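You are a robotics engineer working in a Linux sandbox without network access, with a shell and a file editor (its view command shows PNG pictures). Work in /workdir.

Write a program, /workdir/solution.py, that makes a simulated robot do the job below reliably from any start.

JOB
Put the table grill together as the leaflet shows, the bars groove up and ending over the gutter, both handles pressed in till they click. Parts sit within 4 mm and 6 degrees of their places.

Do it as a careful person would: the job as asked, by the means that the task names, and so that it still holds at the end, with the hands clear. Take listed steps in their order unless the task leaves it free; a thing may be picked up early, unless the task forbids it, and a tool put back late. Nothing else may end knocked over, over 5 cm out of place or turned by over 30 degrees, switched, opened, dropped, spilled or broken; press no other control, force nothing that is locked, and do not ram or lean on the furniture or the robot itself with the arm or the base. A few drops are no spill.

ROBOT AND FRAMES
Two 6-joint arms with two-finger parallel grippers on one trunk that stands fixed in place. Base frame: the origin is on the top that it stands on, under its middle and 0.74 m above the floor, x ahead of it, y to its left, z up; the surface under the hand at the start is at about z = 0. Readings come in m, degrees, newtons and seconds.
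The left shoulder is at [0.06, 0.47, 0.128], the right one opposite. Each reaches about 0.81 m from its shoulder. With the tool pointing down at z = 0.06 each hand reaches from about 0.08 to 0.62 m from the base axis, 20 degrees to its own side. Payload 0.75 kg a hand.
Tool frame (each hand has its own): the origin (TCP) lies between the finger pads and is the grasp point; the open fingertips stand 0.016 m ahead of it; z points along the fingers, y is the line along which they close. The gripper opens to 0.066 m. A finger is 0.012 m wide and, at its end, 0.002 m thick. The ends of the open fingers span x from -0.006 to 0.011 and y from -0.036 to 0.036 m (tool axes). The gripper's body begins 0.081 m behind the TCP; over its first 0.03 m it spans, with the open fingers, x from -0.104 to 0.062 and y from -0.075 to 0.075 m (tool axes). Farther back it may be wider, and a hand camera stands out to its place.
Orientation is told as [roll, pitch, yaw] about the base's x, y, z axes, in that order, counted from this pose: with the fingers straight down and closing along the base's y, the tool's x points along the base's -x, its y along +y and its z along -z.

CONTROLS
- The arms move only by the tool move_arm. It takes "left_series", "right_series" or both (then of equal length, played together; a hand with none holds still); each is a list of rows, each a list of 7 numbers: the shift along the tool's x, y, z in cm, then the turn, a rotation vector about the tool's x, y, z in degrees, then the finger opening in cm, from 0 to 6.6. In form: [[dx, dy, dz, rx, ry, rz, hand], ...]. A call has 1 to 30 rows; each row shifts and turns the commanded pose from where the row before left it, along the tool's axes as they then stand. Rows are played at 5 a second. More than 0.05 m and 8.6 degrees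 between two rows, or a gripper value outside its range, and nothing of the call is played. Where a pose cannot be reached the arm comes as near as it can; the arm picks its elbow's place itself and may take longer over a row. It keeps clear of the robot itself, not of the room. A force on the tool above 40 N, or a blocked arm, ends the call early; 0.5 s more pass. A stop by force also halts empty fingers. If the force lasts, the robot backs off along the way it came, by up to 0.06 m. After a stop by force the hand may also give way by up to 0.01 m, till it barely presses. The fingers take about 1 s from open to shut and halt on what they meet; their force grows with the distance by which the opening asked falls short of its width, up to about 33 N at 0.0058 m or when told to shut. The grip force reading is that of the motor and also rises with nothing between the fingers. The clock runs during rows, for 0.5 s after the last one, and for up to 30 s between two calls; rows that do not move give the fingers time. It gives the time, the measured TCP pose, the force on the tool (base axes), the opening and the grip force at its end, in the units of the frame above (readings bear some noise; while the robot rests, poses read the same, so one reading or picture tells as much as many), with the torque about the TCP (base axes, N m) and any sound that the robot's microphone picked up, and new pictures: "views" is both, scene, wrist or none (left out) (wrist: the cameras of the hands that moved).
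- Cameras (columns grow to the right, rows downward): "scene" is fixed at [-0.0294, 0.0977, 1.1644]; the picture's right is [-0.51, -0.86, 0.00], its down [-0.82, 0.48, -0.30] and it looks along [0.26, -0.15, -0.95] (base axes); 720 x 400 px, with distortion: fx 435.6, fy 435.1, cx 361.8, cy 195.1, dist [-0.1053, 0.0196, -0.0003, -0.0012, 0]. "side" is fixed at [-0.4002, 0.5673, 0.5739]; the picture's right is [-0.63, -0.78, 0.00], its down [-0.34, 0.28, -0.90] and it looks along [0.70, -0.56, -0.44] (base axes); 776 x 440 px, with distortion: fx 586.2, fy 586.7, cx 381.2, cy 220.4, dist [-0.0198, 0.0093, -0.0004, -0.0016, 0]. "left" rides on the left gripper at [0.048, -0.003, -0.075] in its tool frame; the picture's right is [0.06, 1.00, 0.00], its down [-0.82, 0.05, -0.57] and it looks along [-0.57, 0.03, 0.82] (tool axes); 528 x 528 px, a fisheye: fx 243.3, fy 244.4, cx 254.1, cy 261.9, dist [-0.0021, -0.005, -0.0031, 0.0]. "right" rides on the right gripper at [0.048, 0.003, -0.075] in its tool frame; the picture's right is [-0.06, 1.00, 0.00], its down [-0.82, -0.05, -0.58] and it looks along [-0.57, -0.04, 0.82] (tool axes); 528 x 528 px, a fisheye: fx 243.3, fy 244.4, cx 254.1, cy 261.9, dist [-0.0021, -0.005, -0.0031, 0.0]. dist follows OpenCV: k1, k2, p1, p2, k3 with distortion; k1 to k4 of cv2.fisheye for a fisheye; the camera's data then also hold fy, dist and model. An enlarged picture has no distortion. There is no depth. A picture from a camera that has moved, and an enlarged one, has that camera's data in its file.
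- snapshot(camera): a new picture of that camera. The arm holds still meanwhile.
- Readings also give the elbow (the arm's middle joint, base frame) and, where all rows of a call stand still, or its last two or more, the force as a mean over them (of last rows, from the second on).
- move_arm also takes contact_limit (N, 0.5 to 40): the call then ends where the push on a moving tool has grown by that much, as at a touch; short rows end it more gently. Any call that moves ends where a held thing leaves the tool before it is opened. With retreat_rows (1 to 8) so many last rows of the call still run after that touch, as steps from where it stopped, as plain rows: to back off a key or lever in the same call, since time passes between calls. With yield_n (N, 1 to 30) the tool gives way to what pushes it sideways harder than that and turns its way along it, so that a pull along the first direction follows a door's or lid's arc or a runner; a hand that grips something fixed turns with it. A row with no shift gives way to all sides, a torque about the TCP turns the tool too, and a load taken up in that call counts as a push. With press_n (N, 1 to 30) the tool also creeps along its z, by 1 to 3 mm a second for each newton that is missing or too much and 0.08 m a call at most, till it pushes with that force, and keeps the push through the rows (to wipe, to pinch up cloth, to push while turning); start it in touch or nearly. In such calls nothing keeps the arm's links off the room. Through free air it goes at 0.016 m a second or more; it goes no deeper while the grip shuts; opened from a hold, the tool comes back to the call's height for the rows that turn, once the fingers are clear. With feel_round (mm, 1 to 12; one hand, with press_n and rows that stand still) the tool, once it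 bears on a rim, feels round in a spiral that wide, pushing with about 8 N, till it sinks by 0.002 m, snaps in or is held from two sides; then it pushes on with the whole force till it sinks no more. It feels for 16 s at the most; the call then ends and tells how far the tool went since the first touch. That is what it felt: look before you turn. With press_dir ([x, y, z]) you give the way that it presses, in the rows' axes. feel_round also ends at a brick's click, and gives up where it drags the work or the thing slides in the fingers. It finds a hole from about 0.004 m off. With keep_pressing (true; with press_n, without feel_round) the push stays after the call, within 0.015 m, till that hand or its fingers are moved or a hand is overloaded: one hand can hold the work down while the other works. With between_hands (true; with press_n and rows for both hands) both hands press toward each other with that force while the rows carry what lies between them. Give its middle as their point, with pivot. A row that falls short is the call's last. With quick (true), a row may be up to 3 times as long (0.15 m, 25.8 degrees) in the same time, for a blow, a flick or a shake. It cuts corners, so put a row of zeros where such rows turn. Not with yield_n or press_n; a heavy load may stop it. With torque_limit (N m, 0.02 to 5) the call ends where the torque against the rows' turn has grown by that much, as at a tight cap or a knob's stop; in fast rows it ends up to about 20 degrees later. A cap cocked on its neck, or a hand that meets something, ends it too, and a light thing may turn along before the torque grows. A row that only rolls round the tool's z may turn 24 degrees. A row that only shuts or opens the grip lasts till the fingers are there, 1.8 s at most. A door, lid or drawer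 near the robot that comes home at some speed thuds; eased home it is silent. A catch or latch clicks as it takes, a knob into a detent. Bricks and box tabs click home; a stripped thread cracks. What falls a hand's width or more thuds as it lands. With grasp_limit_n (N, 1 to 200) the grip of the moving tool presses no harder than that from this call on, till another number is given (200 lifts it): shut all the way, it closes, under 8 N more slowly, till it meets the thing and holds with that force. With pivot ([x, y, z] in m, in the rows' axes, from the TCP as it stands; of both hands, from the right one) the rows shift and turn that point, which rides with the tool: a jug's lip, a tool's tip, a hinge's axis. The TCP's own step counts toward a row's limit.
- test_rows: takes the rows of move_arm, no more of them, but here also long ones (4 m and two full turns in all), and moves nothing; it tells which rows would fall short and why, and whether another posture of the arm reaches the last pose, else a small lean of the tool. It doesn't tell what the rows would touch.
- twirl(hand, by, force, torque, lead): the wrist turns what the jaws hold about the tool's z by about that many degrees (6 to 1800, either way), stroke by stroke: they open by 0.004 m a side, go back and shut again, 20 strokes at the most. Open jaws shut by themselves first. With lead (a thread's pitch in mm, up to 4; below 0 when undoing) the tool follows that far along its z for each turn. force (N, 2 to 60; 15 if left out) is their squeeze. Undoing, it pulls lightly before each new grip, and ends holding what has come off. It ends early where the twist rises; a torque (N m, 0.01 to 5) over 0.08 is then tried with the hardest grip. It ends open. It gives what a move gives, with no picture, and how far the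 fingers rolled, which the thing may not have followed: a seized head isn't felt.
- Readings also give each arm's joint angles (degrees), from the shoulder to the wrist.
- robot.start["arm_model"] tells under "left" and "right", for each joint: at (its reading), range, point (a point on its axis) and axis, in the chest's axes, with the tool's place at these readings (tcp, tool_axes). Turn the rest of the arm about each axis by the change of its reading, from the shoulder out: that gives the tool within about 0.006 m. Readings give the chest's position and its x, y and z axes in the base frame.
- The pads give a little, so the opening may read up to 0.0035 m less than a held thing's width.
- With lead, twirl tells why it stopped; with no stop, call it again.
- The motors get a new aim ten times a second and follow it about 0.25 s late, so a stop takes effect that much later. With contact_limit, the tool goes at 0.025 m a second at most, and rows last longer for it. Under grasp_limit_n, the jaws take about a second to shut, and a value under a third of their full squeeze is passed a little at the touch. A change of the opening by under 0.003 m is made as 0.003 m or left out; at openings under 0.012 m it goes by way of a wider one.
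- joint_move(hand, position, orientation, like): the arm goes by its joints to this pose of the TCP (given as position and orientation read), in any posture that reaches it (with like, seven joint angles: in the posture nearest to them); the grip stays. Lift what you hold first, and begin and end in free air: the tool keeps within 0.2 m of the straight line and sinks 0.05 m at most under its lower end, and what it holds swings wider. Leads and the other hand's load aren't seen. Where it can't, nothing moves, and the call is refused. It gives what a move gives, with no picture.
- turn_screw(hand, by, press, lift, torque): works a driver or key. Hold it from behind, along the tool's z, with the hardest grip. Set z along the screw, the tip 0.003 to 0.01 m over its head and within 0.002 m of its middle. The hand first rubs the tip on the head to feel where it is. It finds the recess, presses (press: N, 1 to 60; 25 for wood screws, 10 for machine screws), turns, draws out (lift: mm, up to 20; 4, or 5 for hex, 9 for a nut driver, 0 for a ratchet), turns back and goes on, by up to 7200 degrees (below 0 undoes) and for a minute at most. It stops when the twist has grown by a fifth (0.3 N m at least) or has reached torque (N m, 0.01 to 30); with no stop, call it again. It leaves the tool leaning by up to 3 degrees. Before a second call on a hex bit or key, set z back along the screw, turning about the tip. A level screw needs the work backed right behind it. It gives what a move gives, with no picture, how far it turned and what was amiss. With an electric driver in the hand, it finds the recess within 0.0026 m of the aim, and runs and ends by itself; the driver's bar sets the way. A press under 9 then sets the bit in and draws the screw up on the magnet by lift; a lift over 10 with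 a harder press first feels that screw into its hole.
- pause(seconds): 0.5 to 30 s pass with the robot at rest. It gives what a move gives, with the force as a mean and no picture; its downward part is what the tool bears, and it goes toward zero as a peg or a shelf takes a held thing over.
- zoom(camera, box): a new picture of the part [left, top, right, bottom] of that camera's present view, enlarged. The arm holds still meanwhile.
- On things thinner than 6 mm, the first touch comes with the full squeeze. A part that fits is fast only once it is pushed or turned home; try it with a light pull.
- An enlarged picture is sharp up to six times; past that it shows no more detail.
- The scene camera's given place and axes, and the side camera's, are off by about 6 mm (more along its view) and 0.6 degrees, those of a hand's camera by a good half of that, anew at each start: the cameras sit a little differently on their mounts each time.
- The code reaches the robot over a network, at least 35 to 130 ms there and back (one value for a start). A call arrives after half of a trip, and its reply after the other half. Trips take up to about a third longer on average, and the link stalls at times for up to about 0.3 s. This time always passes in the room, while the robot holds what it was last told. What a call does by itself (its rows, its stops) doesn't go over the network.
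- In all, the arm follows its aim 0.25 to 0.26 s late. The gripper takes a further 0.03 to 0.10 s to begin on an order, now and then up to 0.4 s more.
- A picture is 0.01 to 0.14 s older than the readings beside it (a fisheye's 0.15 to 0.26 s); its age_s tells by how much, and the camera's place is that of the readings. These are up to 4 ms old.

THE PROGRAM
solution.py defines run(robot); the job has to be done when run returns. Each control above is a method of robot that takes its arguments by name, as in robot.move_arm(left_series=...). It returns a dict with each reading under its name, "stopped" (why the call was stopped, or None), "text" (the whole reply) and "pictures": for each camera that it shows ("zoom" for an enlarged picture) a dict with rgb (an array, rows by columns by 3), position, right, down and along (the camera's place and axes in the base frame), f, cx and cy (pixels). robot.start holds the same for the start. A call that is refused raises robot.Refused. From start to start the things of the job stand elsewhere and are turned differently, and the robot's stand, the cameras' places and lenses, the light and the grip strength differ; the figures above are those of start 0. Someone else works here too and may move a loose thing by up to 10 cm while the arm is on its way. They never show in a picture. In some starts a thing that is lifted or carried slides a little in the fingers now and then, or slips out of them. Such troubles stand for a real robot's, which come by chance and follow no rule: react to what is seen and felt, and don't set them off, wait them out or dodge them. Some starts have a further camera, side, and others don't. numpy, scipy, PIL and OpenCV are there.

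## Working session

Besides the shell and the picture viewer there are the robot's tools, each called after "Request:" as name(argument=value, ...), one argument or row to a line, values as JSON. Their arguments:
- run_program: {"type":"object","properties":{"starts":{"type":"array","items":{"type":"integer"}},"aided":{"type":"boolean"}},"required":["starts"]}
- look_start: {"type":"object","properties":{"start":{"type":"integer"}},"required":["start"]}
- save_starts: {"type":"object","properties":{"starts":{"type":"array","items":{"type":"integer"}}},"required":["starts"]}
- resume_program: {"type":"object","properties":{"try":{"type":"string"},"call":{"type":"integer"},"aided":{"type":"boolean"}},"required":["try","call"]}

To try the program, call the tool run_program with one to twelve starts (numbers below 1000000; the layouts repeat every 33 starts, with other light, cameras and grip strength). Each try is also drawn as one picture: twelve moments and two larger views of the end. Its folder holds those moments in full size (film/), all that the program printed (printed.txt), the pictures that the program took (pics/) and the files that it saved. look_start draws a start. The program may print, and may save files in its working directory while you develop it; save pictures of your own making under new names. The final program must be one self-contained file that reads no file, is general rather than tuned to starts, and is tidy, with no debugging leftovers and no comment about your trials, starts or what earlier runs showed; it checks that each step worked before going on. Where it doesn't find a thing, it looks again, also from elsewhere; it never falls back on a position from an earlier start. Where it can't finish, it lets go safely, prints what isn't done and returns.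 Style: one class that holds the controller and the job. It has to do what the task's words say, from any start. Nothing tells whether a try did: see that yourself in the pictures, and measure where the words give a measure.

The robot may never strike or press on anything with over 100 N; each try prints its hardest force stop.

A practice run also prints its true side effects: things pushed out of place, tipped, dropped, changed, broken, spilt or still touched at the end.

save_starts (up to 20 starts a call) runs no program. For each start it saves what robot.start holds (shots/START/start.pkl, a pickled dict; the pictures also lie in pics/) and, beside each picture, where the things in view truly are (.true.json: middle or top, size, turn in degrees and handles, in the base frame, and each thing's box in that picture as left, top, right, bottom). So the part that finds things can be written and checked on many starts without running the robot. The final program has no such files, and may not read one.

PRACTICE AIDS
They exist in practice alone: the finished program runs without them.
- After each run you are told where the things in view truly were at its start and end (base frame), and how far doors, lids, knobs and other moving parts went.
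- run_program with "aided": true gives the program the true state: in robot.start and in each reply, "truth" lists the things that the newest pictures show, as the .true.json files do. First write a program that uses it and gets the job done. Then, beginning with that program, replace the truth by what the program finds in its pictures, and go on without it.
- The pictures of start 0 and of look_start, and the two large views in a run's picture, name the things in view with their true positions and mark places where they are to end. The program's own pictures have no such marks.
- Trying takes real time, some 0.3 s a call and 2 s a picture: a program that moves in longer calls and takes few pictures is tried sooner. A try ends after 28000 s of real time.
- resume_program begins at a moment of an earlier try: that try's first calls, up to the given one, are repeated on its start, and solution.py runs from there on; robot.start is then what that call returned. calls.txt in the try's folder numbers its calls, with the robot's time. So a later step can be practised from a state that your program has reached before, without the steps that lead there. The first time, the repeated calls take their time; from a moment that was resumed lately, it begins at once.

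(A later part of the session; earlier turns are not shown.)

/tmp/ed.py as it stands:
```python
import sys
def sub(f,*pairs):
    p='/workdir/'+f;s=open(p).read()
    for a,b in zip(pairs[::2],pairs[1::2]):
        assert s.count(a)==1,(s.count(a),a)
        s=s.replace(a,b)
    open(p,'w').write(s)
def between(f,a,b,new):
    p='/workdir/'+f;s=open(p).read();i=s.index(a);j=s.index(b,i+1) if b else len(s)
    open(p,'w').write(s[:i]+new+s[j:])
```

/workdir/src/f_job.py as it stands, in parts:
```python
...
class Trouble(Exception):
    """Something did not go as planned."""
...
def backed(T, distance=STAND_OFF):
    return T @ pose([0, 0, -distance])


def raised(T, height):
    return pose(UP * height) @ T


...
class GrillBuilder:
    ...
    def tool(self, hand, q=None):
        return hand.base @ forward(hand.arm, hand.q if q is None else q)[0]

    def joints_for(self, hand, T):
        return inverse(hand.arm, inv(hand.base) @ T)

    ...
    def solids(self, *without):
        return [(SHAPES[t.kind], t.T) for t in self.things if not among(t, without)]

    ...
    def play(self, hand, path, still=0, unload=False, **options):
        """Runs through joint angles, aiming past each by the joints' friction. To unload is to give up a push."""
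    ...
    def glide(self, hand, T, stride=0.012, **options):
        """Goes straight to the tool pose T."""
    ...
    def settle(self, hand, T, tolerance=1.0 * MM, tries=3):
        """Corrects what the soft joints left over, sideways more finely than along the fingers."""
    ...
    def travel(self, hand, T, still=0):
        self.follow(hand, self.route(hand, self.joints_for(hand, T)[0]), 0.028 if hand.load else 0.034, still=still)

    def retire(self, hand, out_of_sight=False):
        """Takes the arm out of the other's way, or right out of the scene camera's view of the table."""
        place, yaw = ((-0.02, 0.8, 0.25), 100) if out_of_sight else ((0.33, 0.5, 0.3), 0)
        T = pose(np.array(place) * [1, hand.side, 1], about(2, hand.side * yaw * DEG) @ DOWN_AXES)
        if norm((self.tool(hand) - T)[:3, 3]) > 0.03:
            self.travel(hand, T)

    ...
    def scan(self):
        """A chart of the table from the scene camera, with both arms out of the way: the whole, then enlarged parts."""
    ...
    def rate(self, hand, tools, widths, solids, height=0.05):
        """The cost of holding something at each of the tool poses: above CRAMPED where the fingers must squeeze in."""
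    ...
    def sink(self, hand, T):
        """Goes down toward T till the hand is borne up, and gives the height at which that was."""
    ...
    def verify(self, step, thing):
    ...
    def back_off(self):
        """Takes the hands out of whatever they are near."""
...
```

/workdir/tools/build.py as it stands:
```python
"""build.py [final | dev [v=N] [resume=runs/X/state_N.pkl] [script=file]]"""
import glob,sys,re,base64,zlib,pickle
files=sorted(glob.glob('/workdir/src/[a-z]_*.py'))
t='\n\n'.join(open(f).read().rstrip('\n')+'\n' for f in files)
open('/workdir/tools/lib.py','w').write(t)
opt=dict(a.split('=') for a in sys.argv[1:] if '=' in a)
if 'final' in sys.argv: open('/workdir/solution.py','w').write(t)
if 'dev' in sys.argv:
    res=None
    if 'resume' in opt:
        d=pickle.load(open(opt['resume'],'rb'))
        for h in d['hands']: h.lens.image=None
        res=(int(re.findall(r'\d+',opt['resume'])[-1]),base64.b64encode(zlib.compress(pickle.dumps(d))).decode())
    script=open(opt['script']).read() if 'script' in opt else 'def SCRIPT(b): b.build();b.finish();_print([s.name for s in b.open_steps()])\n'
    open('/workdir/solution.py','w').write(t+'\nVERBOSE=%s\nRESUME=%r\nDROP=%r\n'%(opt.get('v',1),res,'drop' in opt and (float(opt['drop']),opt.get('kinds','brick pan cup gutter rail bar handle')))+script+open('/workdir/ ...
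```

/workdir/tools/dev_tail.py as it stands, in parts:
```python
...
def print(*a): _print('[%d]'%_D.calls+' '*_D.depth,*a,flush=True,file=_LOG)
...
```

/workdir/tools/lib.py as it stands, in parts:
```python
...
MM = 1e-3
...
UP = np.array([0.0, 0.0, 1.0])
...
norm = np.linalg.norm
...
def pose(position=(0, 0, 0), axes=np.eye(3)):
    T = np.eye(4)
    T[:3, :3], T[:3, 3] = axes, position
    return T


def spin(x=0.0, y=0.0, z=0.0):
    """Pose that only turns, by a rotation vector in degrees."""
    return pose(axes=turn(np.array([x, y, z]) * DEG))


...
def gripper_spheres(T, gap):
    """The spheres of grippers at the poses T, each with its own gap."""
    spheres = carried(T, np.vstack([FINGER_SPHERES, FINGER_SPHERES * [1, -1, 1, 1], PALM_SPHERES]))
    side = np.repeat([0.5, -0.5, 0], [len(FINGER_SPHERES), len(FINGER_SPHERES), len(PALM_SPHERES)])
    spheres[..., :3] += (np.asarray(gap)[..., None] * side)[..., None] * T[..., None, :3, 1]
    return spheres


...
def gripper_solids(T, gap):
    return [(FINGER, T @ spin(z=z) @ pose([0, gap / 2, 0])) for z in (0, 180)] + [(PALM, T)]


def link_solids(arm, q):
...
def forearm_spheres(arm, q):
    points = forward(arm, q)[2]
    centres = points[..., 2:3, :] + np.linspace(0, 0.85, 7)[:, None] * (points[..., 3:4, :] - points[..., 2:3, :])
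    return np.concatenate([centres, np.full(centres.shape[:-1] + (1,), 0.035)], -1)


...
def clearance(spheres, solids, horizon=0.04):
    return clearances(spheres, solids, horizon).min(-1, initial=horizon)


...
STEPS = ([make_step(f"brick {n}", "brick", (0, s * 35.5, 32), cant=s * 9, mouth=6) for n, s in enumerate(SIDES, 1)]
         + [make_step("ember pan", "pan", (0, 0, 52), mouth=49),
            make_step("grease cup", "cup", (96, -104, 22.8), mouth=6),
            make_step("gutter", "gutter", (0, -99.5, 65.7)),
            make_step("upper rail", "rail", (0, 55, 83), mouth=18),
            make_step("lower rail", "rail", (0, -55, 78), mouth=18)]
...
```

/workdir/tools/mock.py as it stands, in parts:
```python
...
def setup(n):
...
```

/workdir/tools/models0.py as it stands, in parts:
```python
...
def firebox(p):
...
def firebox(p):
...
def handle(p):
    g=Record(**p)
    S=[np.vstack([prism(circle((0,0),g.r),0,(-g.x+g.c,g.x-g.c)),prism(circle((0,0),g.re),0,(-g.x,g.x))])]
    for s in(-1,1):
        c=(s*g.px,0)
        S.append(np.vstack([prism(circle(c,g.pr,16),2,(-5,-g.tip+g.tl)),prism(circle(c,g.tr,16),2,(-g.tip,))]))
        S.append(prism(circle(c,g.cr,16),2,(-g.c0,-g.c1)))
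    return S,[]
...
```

View /tmp/ph1.jpg

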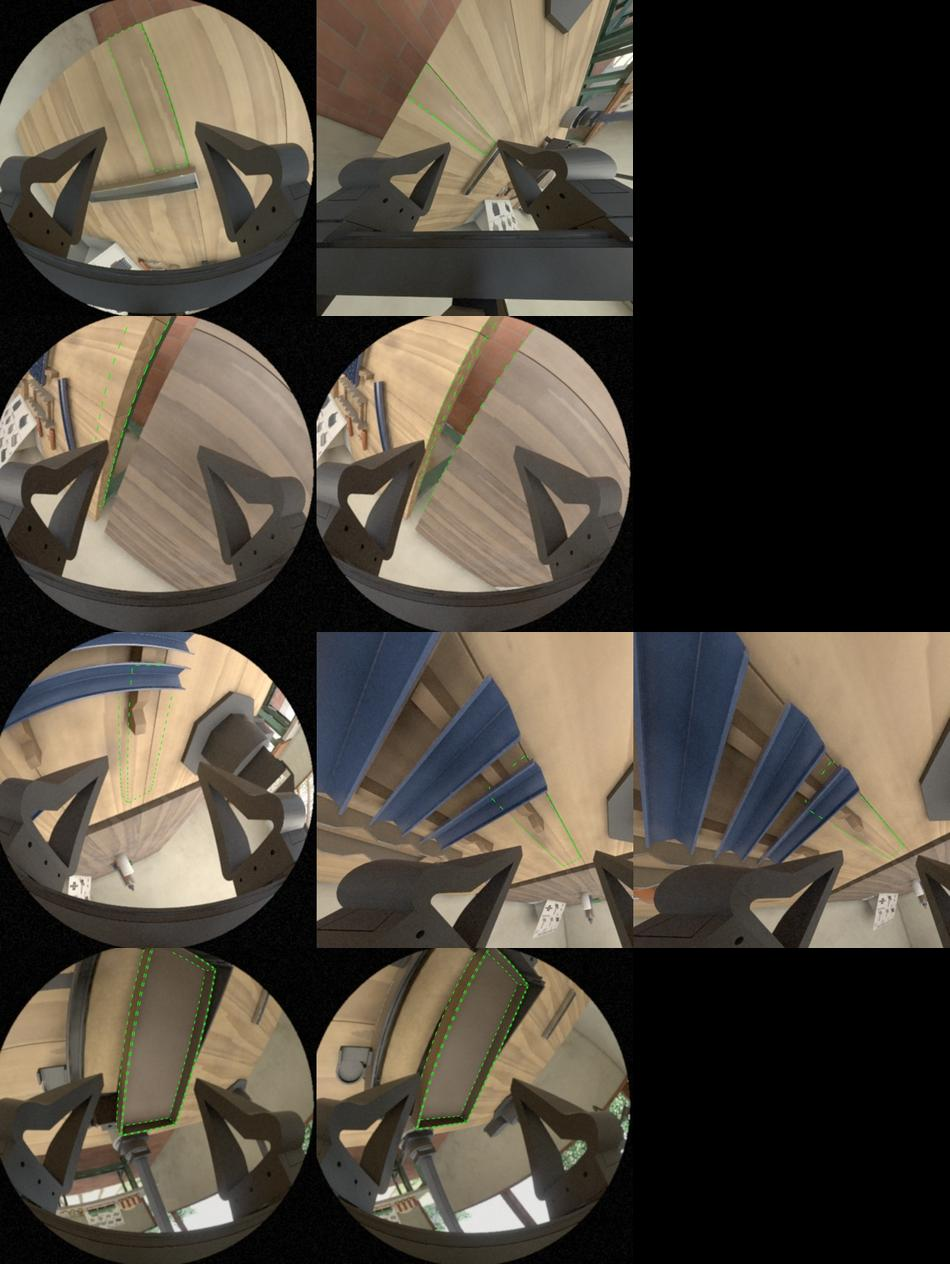

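```bash
cd /workdir; python3 tools/sumrun.py 032_start1 2>/dev/null | cut -c1-170 | head -40; grep -n "press_home" runs/032_start1/dev.txt | head -3; awk '/press_home/{n++} n==1' runs/032_start1/dev.txt | cut -c1-170 | head -40
```

```text
== 032_start1
 calibrate[53] STOCK t=118
 calibrate[97] (bar:0.43 n=20) R3 
     DROP brick [ 414.2 -221.6 108. ] <heard: thud> 
     !![67] the brick has slipped out of the fingers  install travel _2   STOCK t=210
 brick 1[128] (bri:0.81! bar:0.43 n=20) R3 s-0  [ 0.4 0.7 -0.6] [0.4 0.2 0. ] t=262
 brick 2[163] R3 s0  [ 0.7 0.8 -0.7] [ 0.7 -0.2 -0.1] t=328
 ember pan[204] R0 s-0  [0.8 1.6 0. ] [ 0.6 -0.1 -0.4] t=401
 grease cup[355] R18 PD L3 
     DROP cup [ 582.1 -305.2 39.6] 
     !![223] the cup has slipped out of the fingers  put_down travel _2   STOCK (cup:0.63! bar:0.44 n=20) R20 PD L3 s1 L3 < (left hand): the held thing left the tool> 
     !![292] the cup has slipped out of the fingers  pick glide _2    STOCK (cup:0.50! bar:0.44 n=20) L3 s-0  [-0. 0.3 0.6] [-0.8 -0.3 -0.1] t=716
 gutter[421] R18 PD L1 s-0 L1 s-0  [-0.5 -0.3 -0.8] [-0.3 -0.1 0.1] t=840
 upper rail[515] L0 
     DROP rail [497.1 305. 50. ] 
     !![439] the rail has slipped out of the fingers  install travel _2   STOCK (rai:0.68! rai:0.43! bar:0.44 n=20) L7 HO s-0  [ 0.4 -0.3 -0.3] [ 0.6 0. -0. ] t=1041
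 lower rail[609] L0 
     DROP rail [417.2 277.9 107.2] 
     !![533] the rail has slipped out of the fingers  install travel _2   STOCK (rai:0.63! rai:0.64! bar:0.42 n=20) L9 HO s0  [-0. 0.1 0. ] [ 0.1 -0. -0. ] t=1234
 bar 1[646] L1 s0  [ 0.3 -0.9 0.5] [-0. -1.4 -0.4] t=1297
 bar 2[679] L3 s1  [0.4 0.7 0.4] [-0.1 -0.5 -0.3] t=1356
 bar 3[711] L2 s0  [ 0. 0.8 -0.1] [-0.1 -0.1 -0.3] t=1412
 bar 4[784] L3 < (left hand): the held thing left the tool> 
     !![728] the bar has slipped out of the fingers  pick glide _2    STOCK (bar:0.75! rai:0.70! bar:0.54 n=20) L4 s0  [ 0.2 -0. 0.5] [-0.1 -0.4 -0.2] t=1549
 bar 5[816] L3 s0  [-0. 1.6 0.7] [ 0.1 -0.4 -0.4] t=1609
 bar 6[849] L2 s0  [ 0.1 -0.9 1. ] [-0.3 -0.5 -0.1] t=1667
 handle 1[894] L0 s0  [-0.2 0. 0.5] [-0.1 0.4 -0.2] t=1736
 handle 2[1295] PRESS s0 < (left hand): the force on the tool passed its limit at 42 N > 
     !![913] the handle does not click  press_home PRESS s0 < (left hand): the force on the tool passed its limit at 43 N > 
     !![929] the handle does not click  press_home PRESS s0 < (left hand): the force on the tool passed its limit at 43 N > 
     !![946] the handle does not click  press_home STOCK (rai:0.70! n=19) PRESS s0 < (left hand): the force on the tool passed its limit at 42 N > 
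     !![986] the handle does not click  press_home PRESS s-0 < (left hand): the force on the tool passed its limit at 43 N > 
     !![1005] the handle does not click  press_home PRESS s0 < (left hand): the force on the tool passed its limit at 42 N > 
     !![1021] the handle does not click  press_home STOCK (rai:0.70! n=19) PRESS s0 < (left hand): the force on the tool passed its limit at 44 N > 
     !![1061] the handle does not click  press_home PRESS s0 < (left hand): the force on the tool passed its limit at 43 N > 
     !![1081] the handle does not click  press_home PRESS s0 < (left hand): the force on the tool passed its limit at 42 N > 
     !![1099] the handle does not click  press_home STOCK (rai:0.69! n=19) PRESS s0 < (left hand): the force on the tool passed its limit at 44 N > 
     !![1138] the handle does not click  press_home PRESS s0 < (left hand): the force on the tool passed its limit at 42 N > 
     !![1155] the handle does not click  press_home PRESS s0 < (left hand): the force on the tool passed its limit at 42 N > 
     !![1172] the handle does not click  press_home STOCK (rai:0.69! n=19) L5 
257:[894] press_home handle
267:[913]  TROUBLE the handle does not click  ['press_home']
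269:[914] press_home handle
[894] press_home handle
[902]  sink left 0.5
[903]    spp want [0. 0. 0.] at [-1.6  2.   0. ] [1.3 0.9 0.5] F [ 0.2 -1.4  8.2]
[904]    spp want [0. 0. 0.] at [-3.2  2.1 -0.1] [2.2 1.4 0.6] F [ 2.4 -4.6 16.7]
[905]    spp want [0. 0. 0.] at [-3.1  2.3 -0.2] [2.9 1.8 0.6] F [ 6.  -7.3 23.1]
[906]    spp want [0. 0. 0.] at [-3.2  2.3 -0.4] [3.4 2.1 0.6] F [  6.7 -11.3  28.8]
[907]    spp want [0. 0. 0.] at [-3.2  2.4 -0.5] [3.6 2.2 0.6] F [ 10.5 -12.1  30.8]
[908]    spp want [0. 0. 0.] at [-3.2  2.5 -0.5] [3.7 2.2 0.6] F [ 10.6 -13.5  31.7]
[911]    TEXT ['stopped in row 2 (left hand): the force on the tool passed its limit at 42 N (the readings are from after the stop); the commanded pose is now the measure
[912]    spp want [0. 0. 0.] at [-2.8  5.5  0.6] [5.3 2.9 0.3] F [-1.8  1.1  3.3]
```

```bash
cd /workdir; for s in 4 8; do python3 tools/sumrun.py 032_start$s 2>/dev/null | cut -c1-170 | grep -v "^ [a-z]*.*\] [LR][0-9]* s-\?[012]  \["; done; grep -l "left the tool" runs/0[23]*/dev.txt
```

```text
== 032_start4
 calibrate[51] STOCK t=113
 brick 1[90] (bar:0.38 n=20) R4 s2 s-1  [-0.7 0.3 -0.2] [-1.1 -0. 0. ] t=184
 gutter[240] R0 s7 s-0  [ 0.2 1.1 -0.6] [ 1.4 0.3 -0.2] t=450
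 upper rail[388] L0 
     DROP rail [511.6 195.1 142. ] <heard: thud> 
     !![257] the rail has slipped out of the fingers  install travel _2   STOCK (han:0.65! rai:0.77! bar:0.38 n=20) Linf s0 
     !![296] the rail had to be pushed free  pick 
     !![302] the rail is not where it was seen  inspect STOCK (han:0.68! rai:0.68! bar:0.38 n=20) L28 
     !![334] the hand is held back -0.  -0.4  6.6 -0.1 -0.1 -0.1 lag  0.3  1.1  0.7  0.2 -0.7 -0.3 F -6.3  2.8 15.6 q -28.9  46.3  56.6   0.1   L26 
     !![350] the fingers did not close on the rail as they should  close_on L1 s-0  [ 0.6 -0.2 -0.3] [ 0.6 -0. 0. ] t=743
 lower rail[509] L26 
     !![408] the fingers did not close on the rail as they should  close_on L24 
     !![427] the fingers did not close on the rail as they should  close_on 
     !![435] the rail is not where it was seen  inspect STOCK (han:0.66! rai:0.73! bar:0.38 n=20) L9 HO s0  [-0.9 0.1 0.3] [ 0.6 -0.1 -0.1] t=970
 bar 6[729] L18 HO s0  [-0.4 0.9 -0.2] [-0. -0.3 -0.6] t=1353
 handle 1[873] 
     !![742] the handle is not where it was seen  inspect STOCK (han:0.54! n=19) L13 HO 
     DROP handle [340.1 117.7 372.9] <heard: thud, thud> 
     !![800] the handle has slipped out of the fingers  install travel _2   STOCK (han:0.58! n=19) L7 s1  [-1. -0.3 1.9] [ 0.1 -0.3 0.6] t=1649
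 handle 2[926] PRESS s-0 <heard: snap> L0 s0  [-0. -0.3 1.1] [-0. -0.4 0.1] t=1737
 END sim 1[945] PRESS s0 <heard: snap> sim 1788 real 2198
== 032_start8
 calibrate[49] STOCK t=113
 brick 1[83] (blo:0.53 bar:0.42 n=20) R3 s0  [ 0. -0.6 -0.4] [-0.9 -0.3 -0.4] t=179
 brick 2[234] R14 
     DROP brick [285.5 1.9 142.9] 
     !![104] the brick has slipped out of the fingers  install travel _2   STOCK (han:0.53 bri:0.50! blo:0.53 bar:0.41 n=20) 
     !![136] the brick is not where it was seen  inspect STOCK (han:0.55 bri:0.52! bar:0.41 n=20) 
     !![162] the brick is not where it was seen  inspect STOCK 
     strays 3s [('1.58'  ([298.6 14. 43.4])) ('1.57'  ([285.8 13.4 86.1])) ('1.45'  ([295.2 15.7 55.2])) ('1.28'  ([319.7 544.6 24.5]))] truth [( ([295. 12. 84.]) 32)] (b
     !![200] the fingers did not close on the brick as they should  close_on L17 s1  [ 0.4 -0.4 0.2] [ 1. -0.2 0. ] t=508
 lower rail[431] L0 
     !![409] the rail has shifted in the fingers  install s0  [ 0.8 -0.7 0.4] [-0.6 0.1 -0.1] t=878
 bar 6[653] L18 HO s-0  [ 0.1 -0.3 0.2] [-0.2 0.8 0.3] t=1282
 handle 1[761] R11 HO 
     DROP handle [457.5 -43.8 79. ] 
     !![671] the handle has slipped out of the fingers  hand_over travel _2   STOCK (han:0.60! han:0.52 n=19) R12 HO s1  [0.3 0.2 1.1] [ 0.1 0.3 -0.2] t=1496
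 handle 2[879] PRESS s0 <heard: snap> L12 HO 
     DROP handle [427.7 162.1 82. ] 
     !![793] the handle has slipped out of the fingers  hand_over travel _2   STOCK (han:0.65! n=19) L12 HO s0  [-0. 0.2 0.6] [-0.7 1. 0.1] t=1718
 END sim 1[897] PRESS s0 <heard: snap> sim 1767 real 2182
runs/022_start0/dev.txt
runs/024_start0/dev.txt
runs/029_start2/dev.txt
runs/030_start2/dev.txt
runs/032_start1/dev.txt
```

```bash
cd /workdir; for r in 030_start5 030_start7 030_start13 030_start15 032_start4 032_start8 032_start1; do echo == $r; grep -A1 "heard: snap" runs/$r/dev.txt | grep -v "heard\|^--" | cut -c1-120; done; echo; awk -F'[][]' '$2>=1295' runs/032_start1/dev.txt | cut -c1-150 | head -20;  awk -F'[][]' '$2>=914 && $2<=930' runs/032_start1/dev.txt | cut -c1-150
```

```text
== 030_start5
[768]    spp want [0. 0. 0.] at [-0.2  0.8 -1.8] [ 2.9 -3.5  0.5] F [-4.8 -5.2 22.6]
[844]    spp want [0. 0. 0.] at [-0.9  0.6 -1.8] [1.5 1.1 0.1] F [ 4.2 -4.3 23.9]
== 030_start7
[728]    spp want [0. 0. 0.] at [-0.4 -0.7 -1.2] [-1.  -0.7 -0. ] F [-2.9  6.1 22.4]
[793]    spp want [0. 0. 0.] at [ 0.7  0.4 -0.5] [-0.2 -0.9 -0.1] F [-1.5  1.1 10.5]
== 030_start13
[590]    spp want [0. 0. 0.] at [ 0.7  0.6 -1.7] [ 0.4 -0.3  0.1] F [-1.7 -0.6 11.8]
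[666]    spp want [0. 0. 0.] at [-0.2  0.6 -0.5] [0.5 1.  0.1] F [ 2.9 -0.3 18.4]
== 030_start15
[659]    spp want [0. 0. 0.] at [ 0.2  1.7 -0.9] [ 1.2 -1.9 -0.1] F [-4.4 -1.  23.4]
[713]    spp want [0. 0. 0.] at [ 0.   0.4 -1.6] [ 0.1  0.6 -0. ] F [ 0.8 -2.8  9.5]
== 032_start4
[884]    spp want [0. 0. 0.] at [ 1.7  1.3 -1.7] [ 1.6 -2.   0.2] F [-4.7 -4.9 25. ]
[933]    spp want [0. 0. 0.] at [-0.2 -0.5 -1. ] [1.9 2.1 0.1] F [ 2.9 -1.5 16.2]
== 032_start8
[771]    spp want [0. 0. 0.] at [ 1.6  0.3 -0.9] [ 0.4 -1.1  0.3] F [-6.2 -5.  22.2]
[886]    spp want [0. 0. 0.] at [-0.4 -0.3 -0.5] [ 0.5  0.4 -0.3] F [ 1.5 -0.7 12.8]
== 032_start1
[1328]    spp want [0. 0. 0.] at [ 1.2 -3.3 -0.7] [-0.  -0.   0.1] F [ 0.1 -0.9  2.9]

[1295]    fit seen_at_seat/handle n=2 sup 0.75/0.75/0.72 firm 0.70 cnt 152 d [-0.4  0.   0.7] [-0.1  0.1  0.1] truth-fit [ 6.8 -0.5  0.1]  others 
[1295]  verify handle 2 handle off seat [ 0.4 -0.   0.7] [ 0.1 -0.1  0.1]
[1295] build_in handle 2 saved t=2494 real 3541
[1295] press_home handle
[1302]  sink left 0.6
[1303]    spp want [0. 0. 0.] at [-0.6  2.7  0.3] [ 0.7  0.2 -0.3] F [-0.7  1.3 11. ]
[1304]    spp want [0. 0. 0.] at [-1.   2.6  0.2] [ 1.6  0.5 -0.3] F [ 0.6 -2.1 17.2]
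[1305]    spp want [0. 0. 0.] at [-1.2  2.5  0.2] [ 2.   0.6 -0.3] F [ 0.7 -5.5 22.9]
[1306]    spp want [0. 0. 0.] at [-1.4  2.4  0.2] [ 2.4  0.7 -0.3] F [ 1.9 -7.2 28. ]
[1307]    spp want [0. 0. 0.] at [-1.6  2.4  0.2] [ 2.6  0.8 -0.3] F [ 3.  -8.7 31.3]
[1308]    spp want [0. 0. 0.] at [-1.7  2.4  0.2] [ 2.6  0.8 -0.2] F [ 2.5 -8.8 30.4]
[1311]    TEXT ['stopped in row 2 (left hand): the force on the tool passed its limit at 41 N (the readings are from after the stop); the commanded po
[1312]    spp want [0. 0. 0.] at [-2.2  3.2  0.7] [ 4.1  1.4 -0.2] F [-0.4  0.7  2.8]
[1313]  TROUBLE the handle does not click  ['press_home']
[1313] handle 2: the handle does not click
[1314] press_home handle
[1319]  sink left 0.7
[1320]    spp want [0. 0. 0.] at [0.  1.2 0.5] [0.8 0.3 0.3] F [-0.9  0.9 10.5]
[1321]    spp want [0. 0. 0.] at [-0.1  1.3  0.3] [1.5 0.5 0.2] F [ 0.6 -1.  16.7]
[1322]    spp want [0. 0. 0.] at [-0.7  1.3  0.2] [2.  0.8 0.2] F [ 0.  -4.8 23.4]
[914] press_home handle
[919]  sink left 0.3
[920]    spp want [0. 0. 0.] at [-1.2  2.5 -0. ] [ 1.5  1.3 -0.1] F [-0.9 -0.9 10.8]
[921]    spp want [0. 0. 0.] at [-2.4  2.9 -0.2] [ 2.6  2.  -0.1] F [ 1.5 -3.2 15.6]
[922]    spp want [0. 0. 0.] at [-2.9  2.8 -0.5] [ 3.4  2.4 -0.2] F [ 3.9 -7.6 22.4]
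[923]    spp want [0. 0. 0.] at [-2.9  2.9 -0.6] [ 3.8  2.7 -0.1] F [  7.1 -10.9  28.7]
[924]    spp want [0. 0. 0.] at [-2.9  3.  -0.7] [ 4.1  2.8 -0.1] F [  8.2 -12.3  30.7]
[925]    spp want [0. 0. 0.] at [-3.   2.9 -1. ] [ 4.2  2.8 -0.1] F [  8.5 -12.6  31.2]
[927]    TEXT ['stopped in row 2 (left hand): the force on the tool passed its limit at 43 N (the readings are from after the stop); the commanded pos
[928]    spp want [0. 0. 0.] at [-3.   5.2  0.7] [ 4.8  3.2 -0.2] F [-0.3 -0.   2.2]
[929]  TROUBLE the handle does not click  ['press_home']
[929] handle 1: the handle does not click
[930] press_home handle
```

```bash
cd /workdir
cat > /tmp/p3.py <<'E'
import sys;sys.path.insert(0,'/workdir/tools')
from ed import *
f='src/f_job.py'
between(f,'    def press_home(self','    def verify(self','''    def plan_press(self, handle, both):
        """Hands, each with a pose in which its shut fingertips lie across the top of a handle's grip."""
        places = np.array(list(itertools.product((-26, 0, 26), range(-20, 21, 10), range(-40, 41, 10), (90, -90))))
        tools = np.array([handle.T @ pose([x * MM, 0, 0]) @ spin(x=a) @ pose(9.2 * MM * UP) @ spin(y=b) @ spin(x=180)
                          @ spin(z=c) @ pose(-16 * MM * UP) for x, a, b, c in places])
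        joints = [self.joints_for(hand, tools)[0] for hand in self.hands]
        costs = np.array([self.rate(hand, tools, np.zeros(len(tools)), self.solids(handle)) + 0.3 * np.abs(q - hand.q).max(1)
                          for hand, q in zip(self.hands, joints)]) + norm(places / [15, 12, 25, 90], axis=1) ** 2
        if not np.isfinite(costs.min()):
            raise Trouble("no hand gets at the handle")
        which, k = np.unravel_index(costs.argmin(), costs.shape)
        plan, least, (left, right) = [(self.hands[which], tools[k])], np.inf, self.hands
        spheres = np.concatenate([gripper_spheres(tools, 0.0), forearm_spheres(right.arm, joints[1])], -2)
        for k in np.argsort(costs[0])[:np.isfinite(costs[0]).sum()] if both else ():
            if costs[0, k] + costs[1].min() < least:
                room = clearance(spheres, gripper_solids(tools[k], 0.0) + link_solids(left.arm, joints[0][k]), 0.015)
                total = costs[0, k] + np.where(room > 0.012, costs[1], np.inf)
                if total.min() < least:
                    plan, least = [(left, tools[k]), (right, tools[total.argmin()])], total.min()
        return plan

    def press_home(self, handle):
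        """Presses a handle down harder and harder till it clicks; where one hand was not enough, with both."""
        plan, self.clicked = self.plan_press(handle, both=self.failures % 3 > 0), False
        for hand in self.hands:
            self.retire(hand)
        for hand, T in plan:
            hand.opening = 0.0
            self.travel(hand, backed(T))
            self.glide(hand, raised(T, 0.008))
            self.settle(hand, raised(T, 0.006))
            self.sink(hand, T)
        for force, (hand, T) in itertools.product((10, 16, 22, 27, 30, 30), plan):
            if not self.clicked and (T - self.tool(hand))[2, 3] < 0.008:
                self.play(hand, [], still=8, press_n=force, press_dir=(-self.tool(hand)[2, :3]).tolist(), keep_pressing=True)
        handle.home = self.clicked
        for hand, T in plan:
            self.play(hand, [], still=8, press_n=1, press_dir=(-self.tool(hand)[2, :3]).tolist())
        for hand, T in plan:
            self.glide(hand, raised(backed(T, 0.04), 0.015))
        if not handle.home:
            raise Trouble("the handle does not click")

''')
E
python3 /tmp/p3.py; python3 tools/build.py; cat > /tmp/n2.py <<'E'
import sys;sys.path.insert(0,'/workdir/tools')
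from mock import *
def two(n):
    b=setup(n);b.w=0;out=[]
    b.things=[t for t in b.things if t.kind not in('bar','handle','rail','brick','pan','cup','gutter')]
    for st in STEPS:
        t=Record(kind=st.kind,T=b.firebox.T@st.seat);b.things.append(t);b.placed[st.name]=t
    for name in('handle 1','handle 2'):
        t0=time.time();h=b.placed[name];p=b.plan_press(h,True)
        s=' '.join('%s%d'%(x.name[0],np.degrees(np.arccos(-T[2,2]))) for x,T in p)
        b.failures=1
        try: b.back_off();b.press_home(h);b.back_off();[b.retire(x) for x in b.hands]
        except Trouble as e: s+=' FAIL %s %s'%(e,[f.name for f in traceback.extract_tb(sys.exc_info()[2])][1:])
        out.append(s+' %.0fs'%(time.time()-t0))
    return '%d: '%n+' | '.join(out)
from multiprocessing import Pool
with Pool(2) as p:
    for o in p.imap(two,range(20)): print(o,flush=True)
E
OMP_NUM_THREADS=1 python3 /tmp/n2.py
```

```text
0: l40 r40 5s | l40 r40 7s
1: l40 r40 4s | l40 r40 13s
2: l40 r40 7s | l40 r40 13s
3: l0 0s | l40 r40 5s
4: l0 0s | l43 r27 1s
5: l22 r43 8s | r0 0s
6: l0 0s | l43 r19 3s
7: l40 r40 16s | l40 r40 10s
8: l0 0s | l41 r41 2s
9: l40 r40 3s | l40 r40 12s
10: l40 r40 14s | l40 r40 9s
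11: l27 r43 12s | r0 0s
12: l40 r40 13s | l40 r40 7s
13: l0 0s | l43 r40 1s
14: l27 r43 5s | r0 0s
15: l35 r35 13s | r0 0s
16: l0 0s | l43 r27 0s
17: l0 0s | l35 r35 3s
18: l40 r40 3s | l40 r40 7s
19: l40 r43 8s | l0 0s
```

```bash
cd /workdir && ls && wc -l src/*.py
```

```text
data
pics
runs
shots
solution.py
src
src_029
src_030
start0
tools
   334 src/a_geom.py
    81 src/b_parts.py
   173 src/c_arm.py
   328 src/d_find.py
   103 src/e_steps.py
   978 src/f_job.py
  1997 total
```

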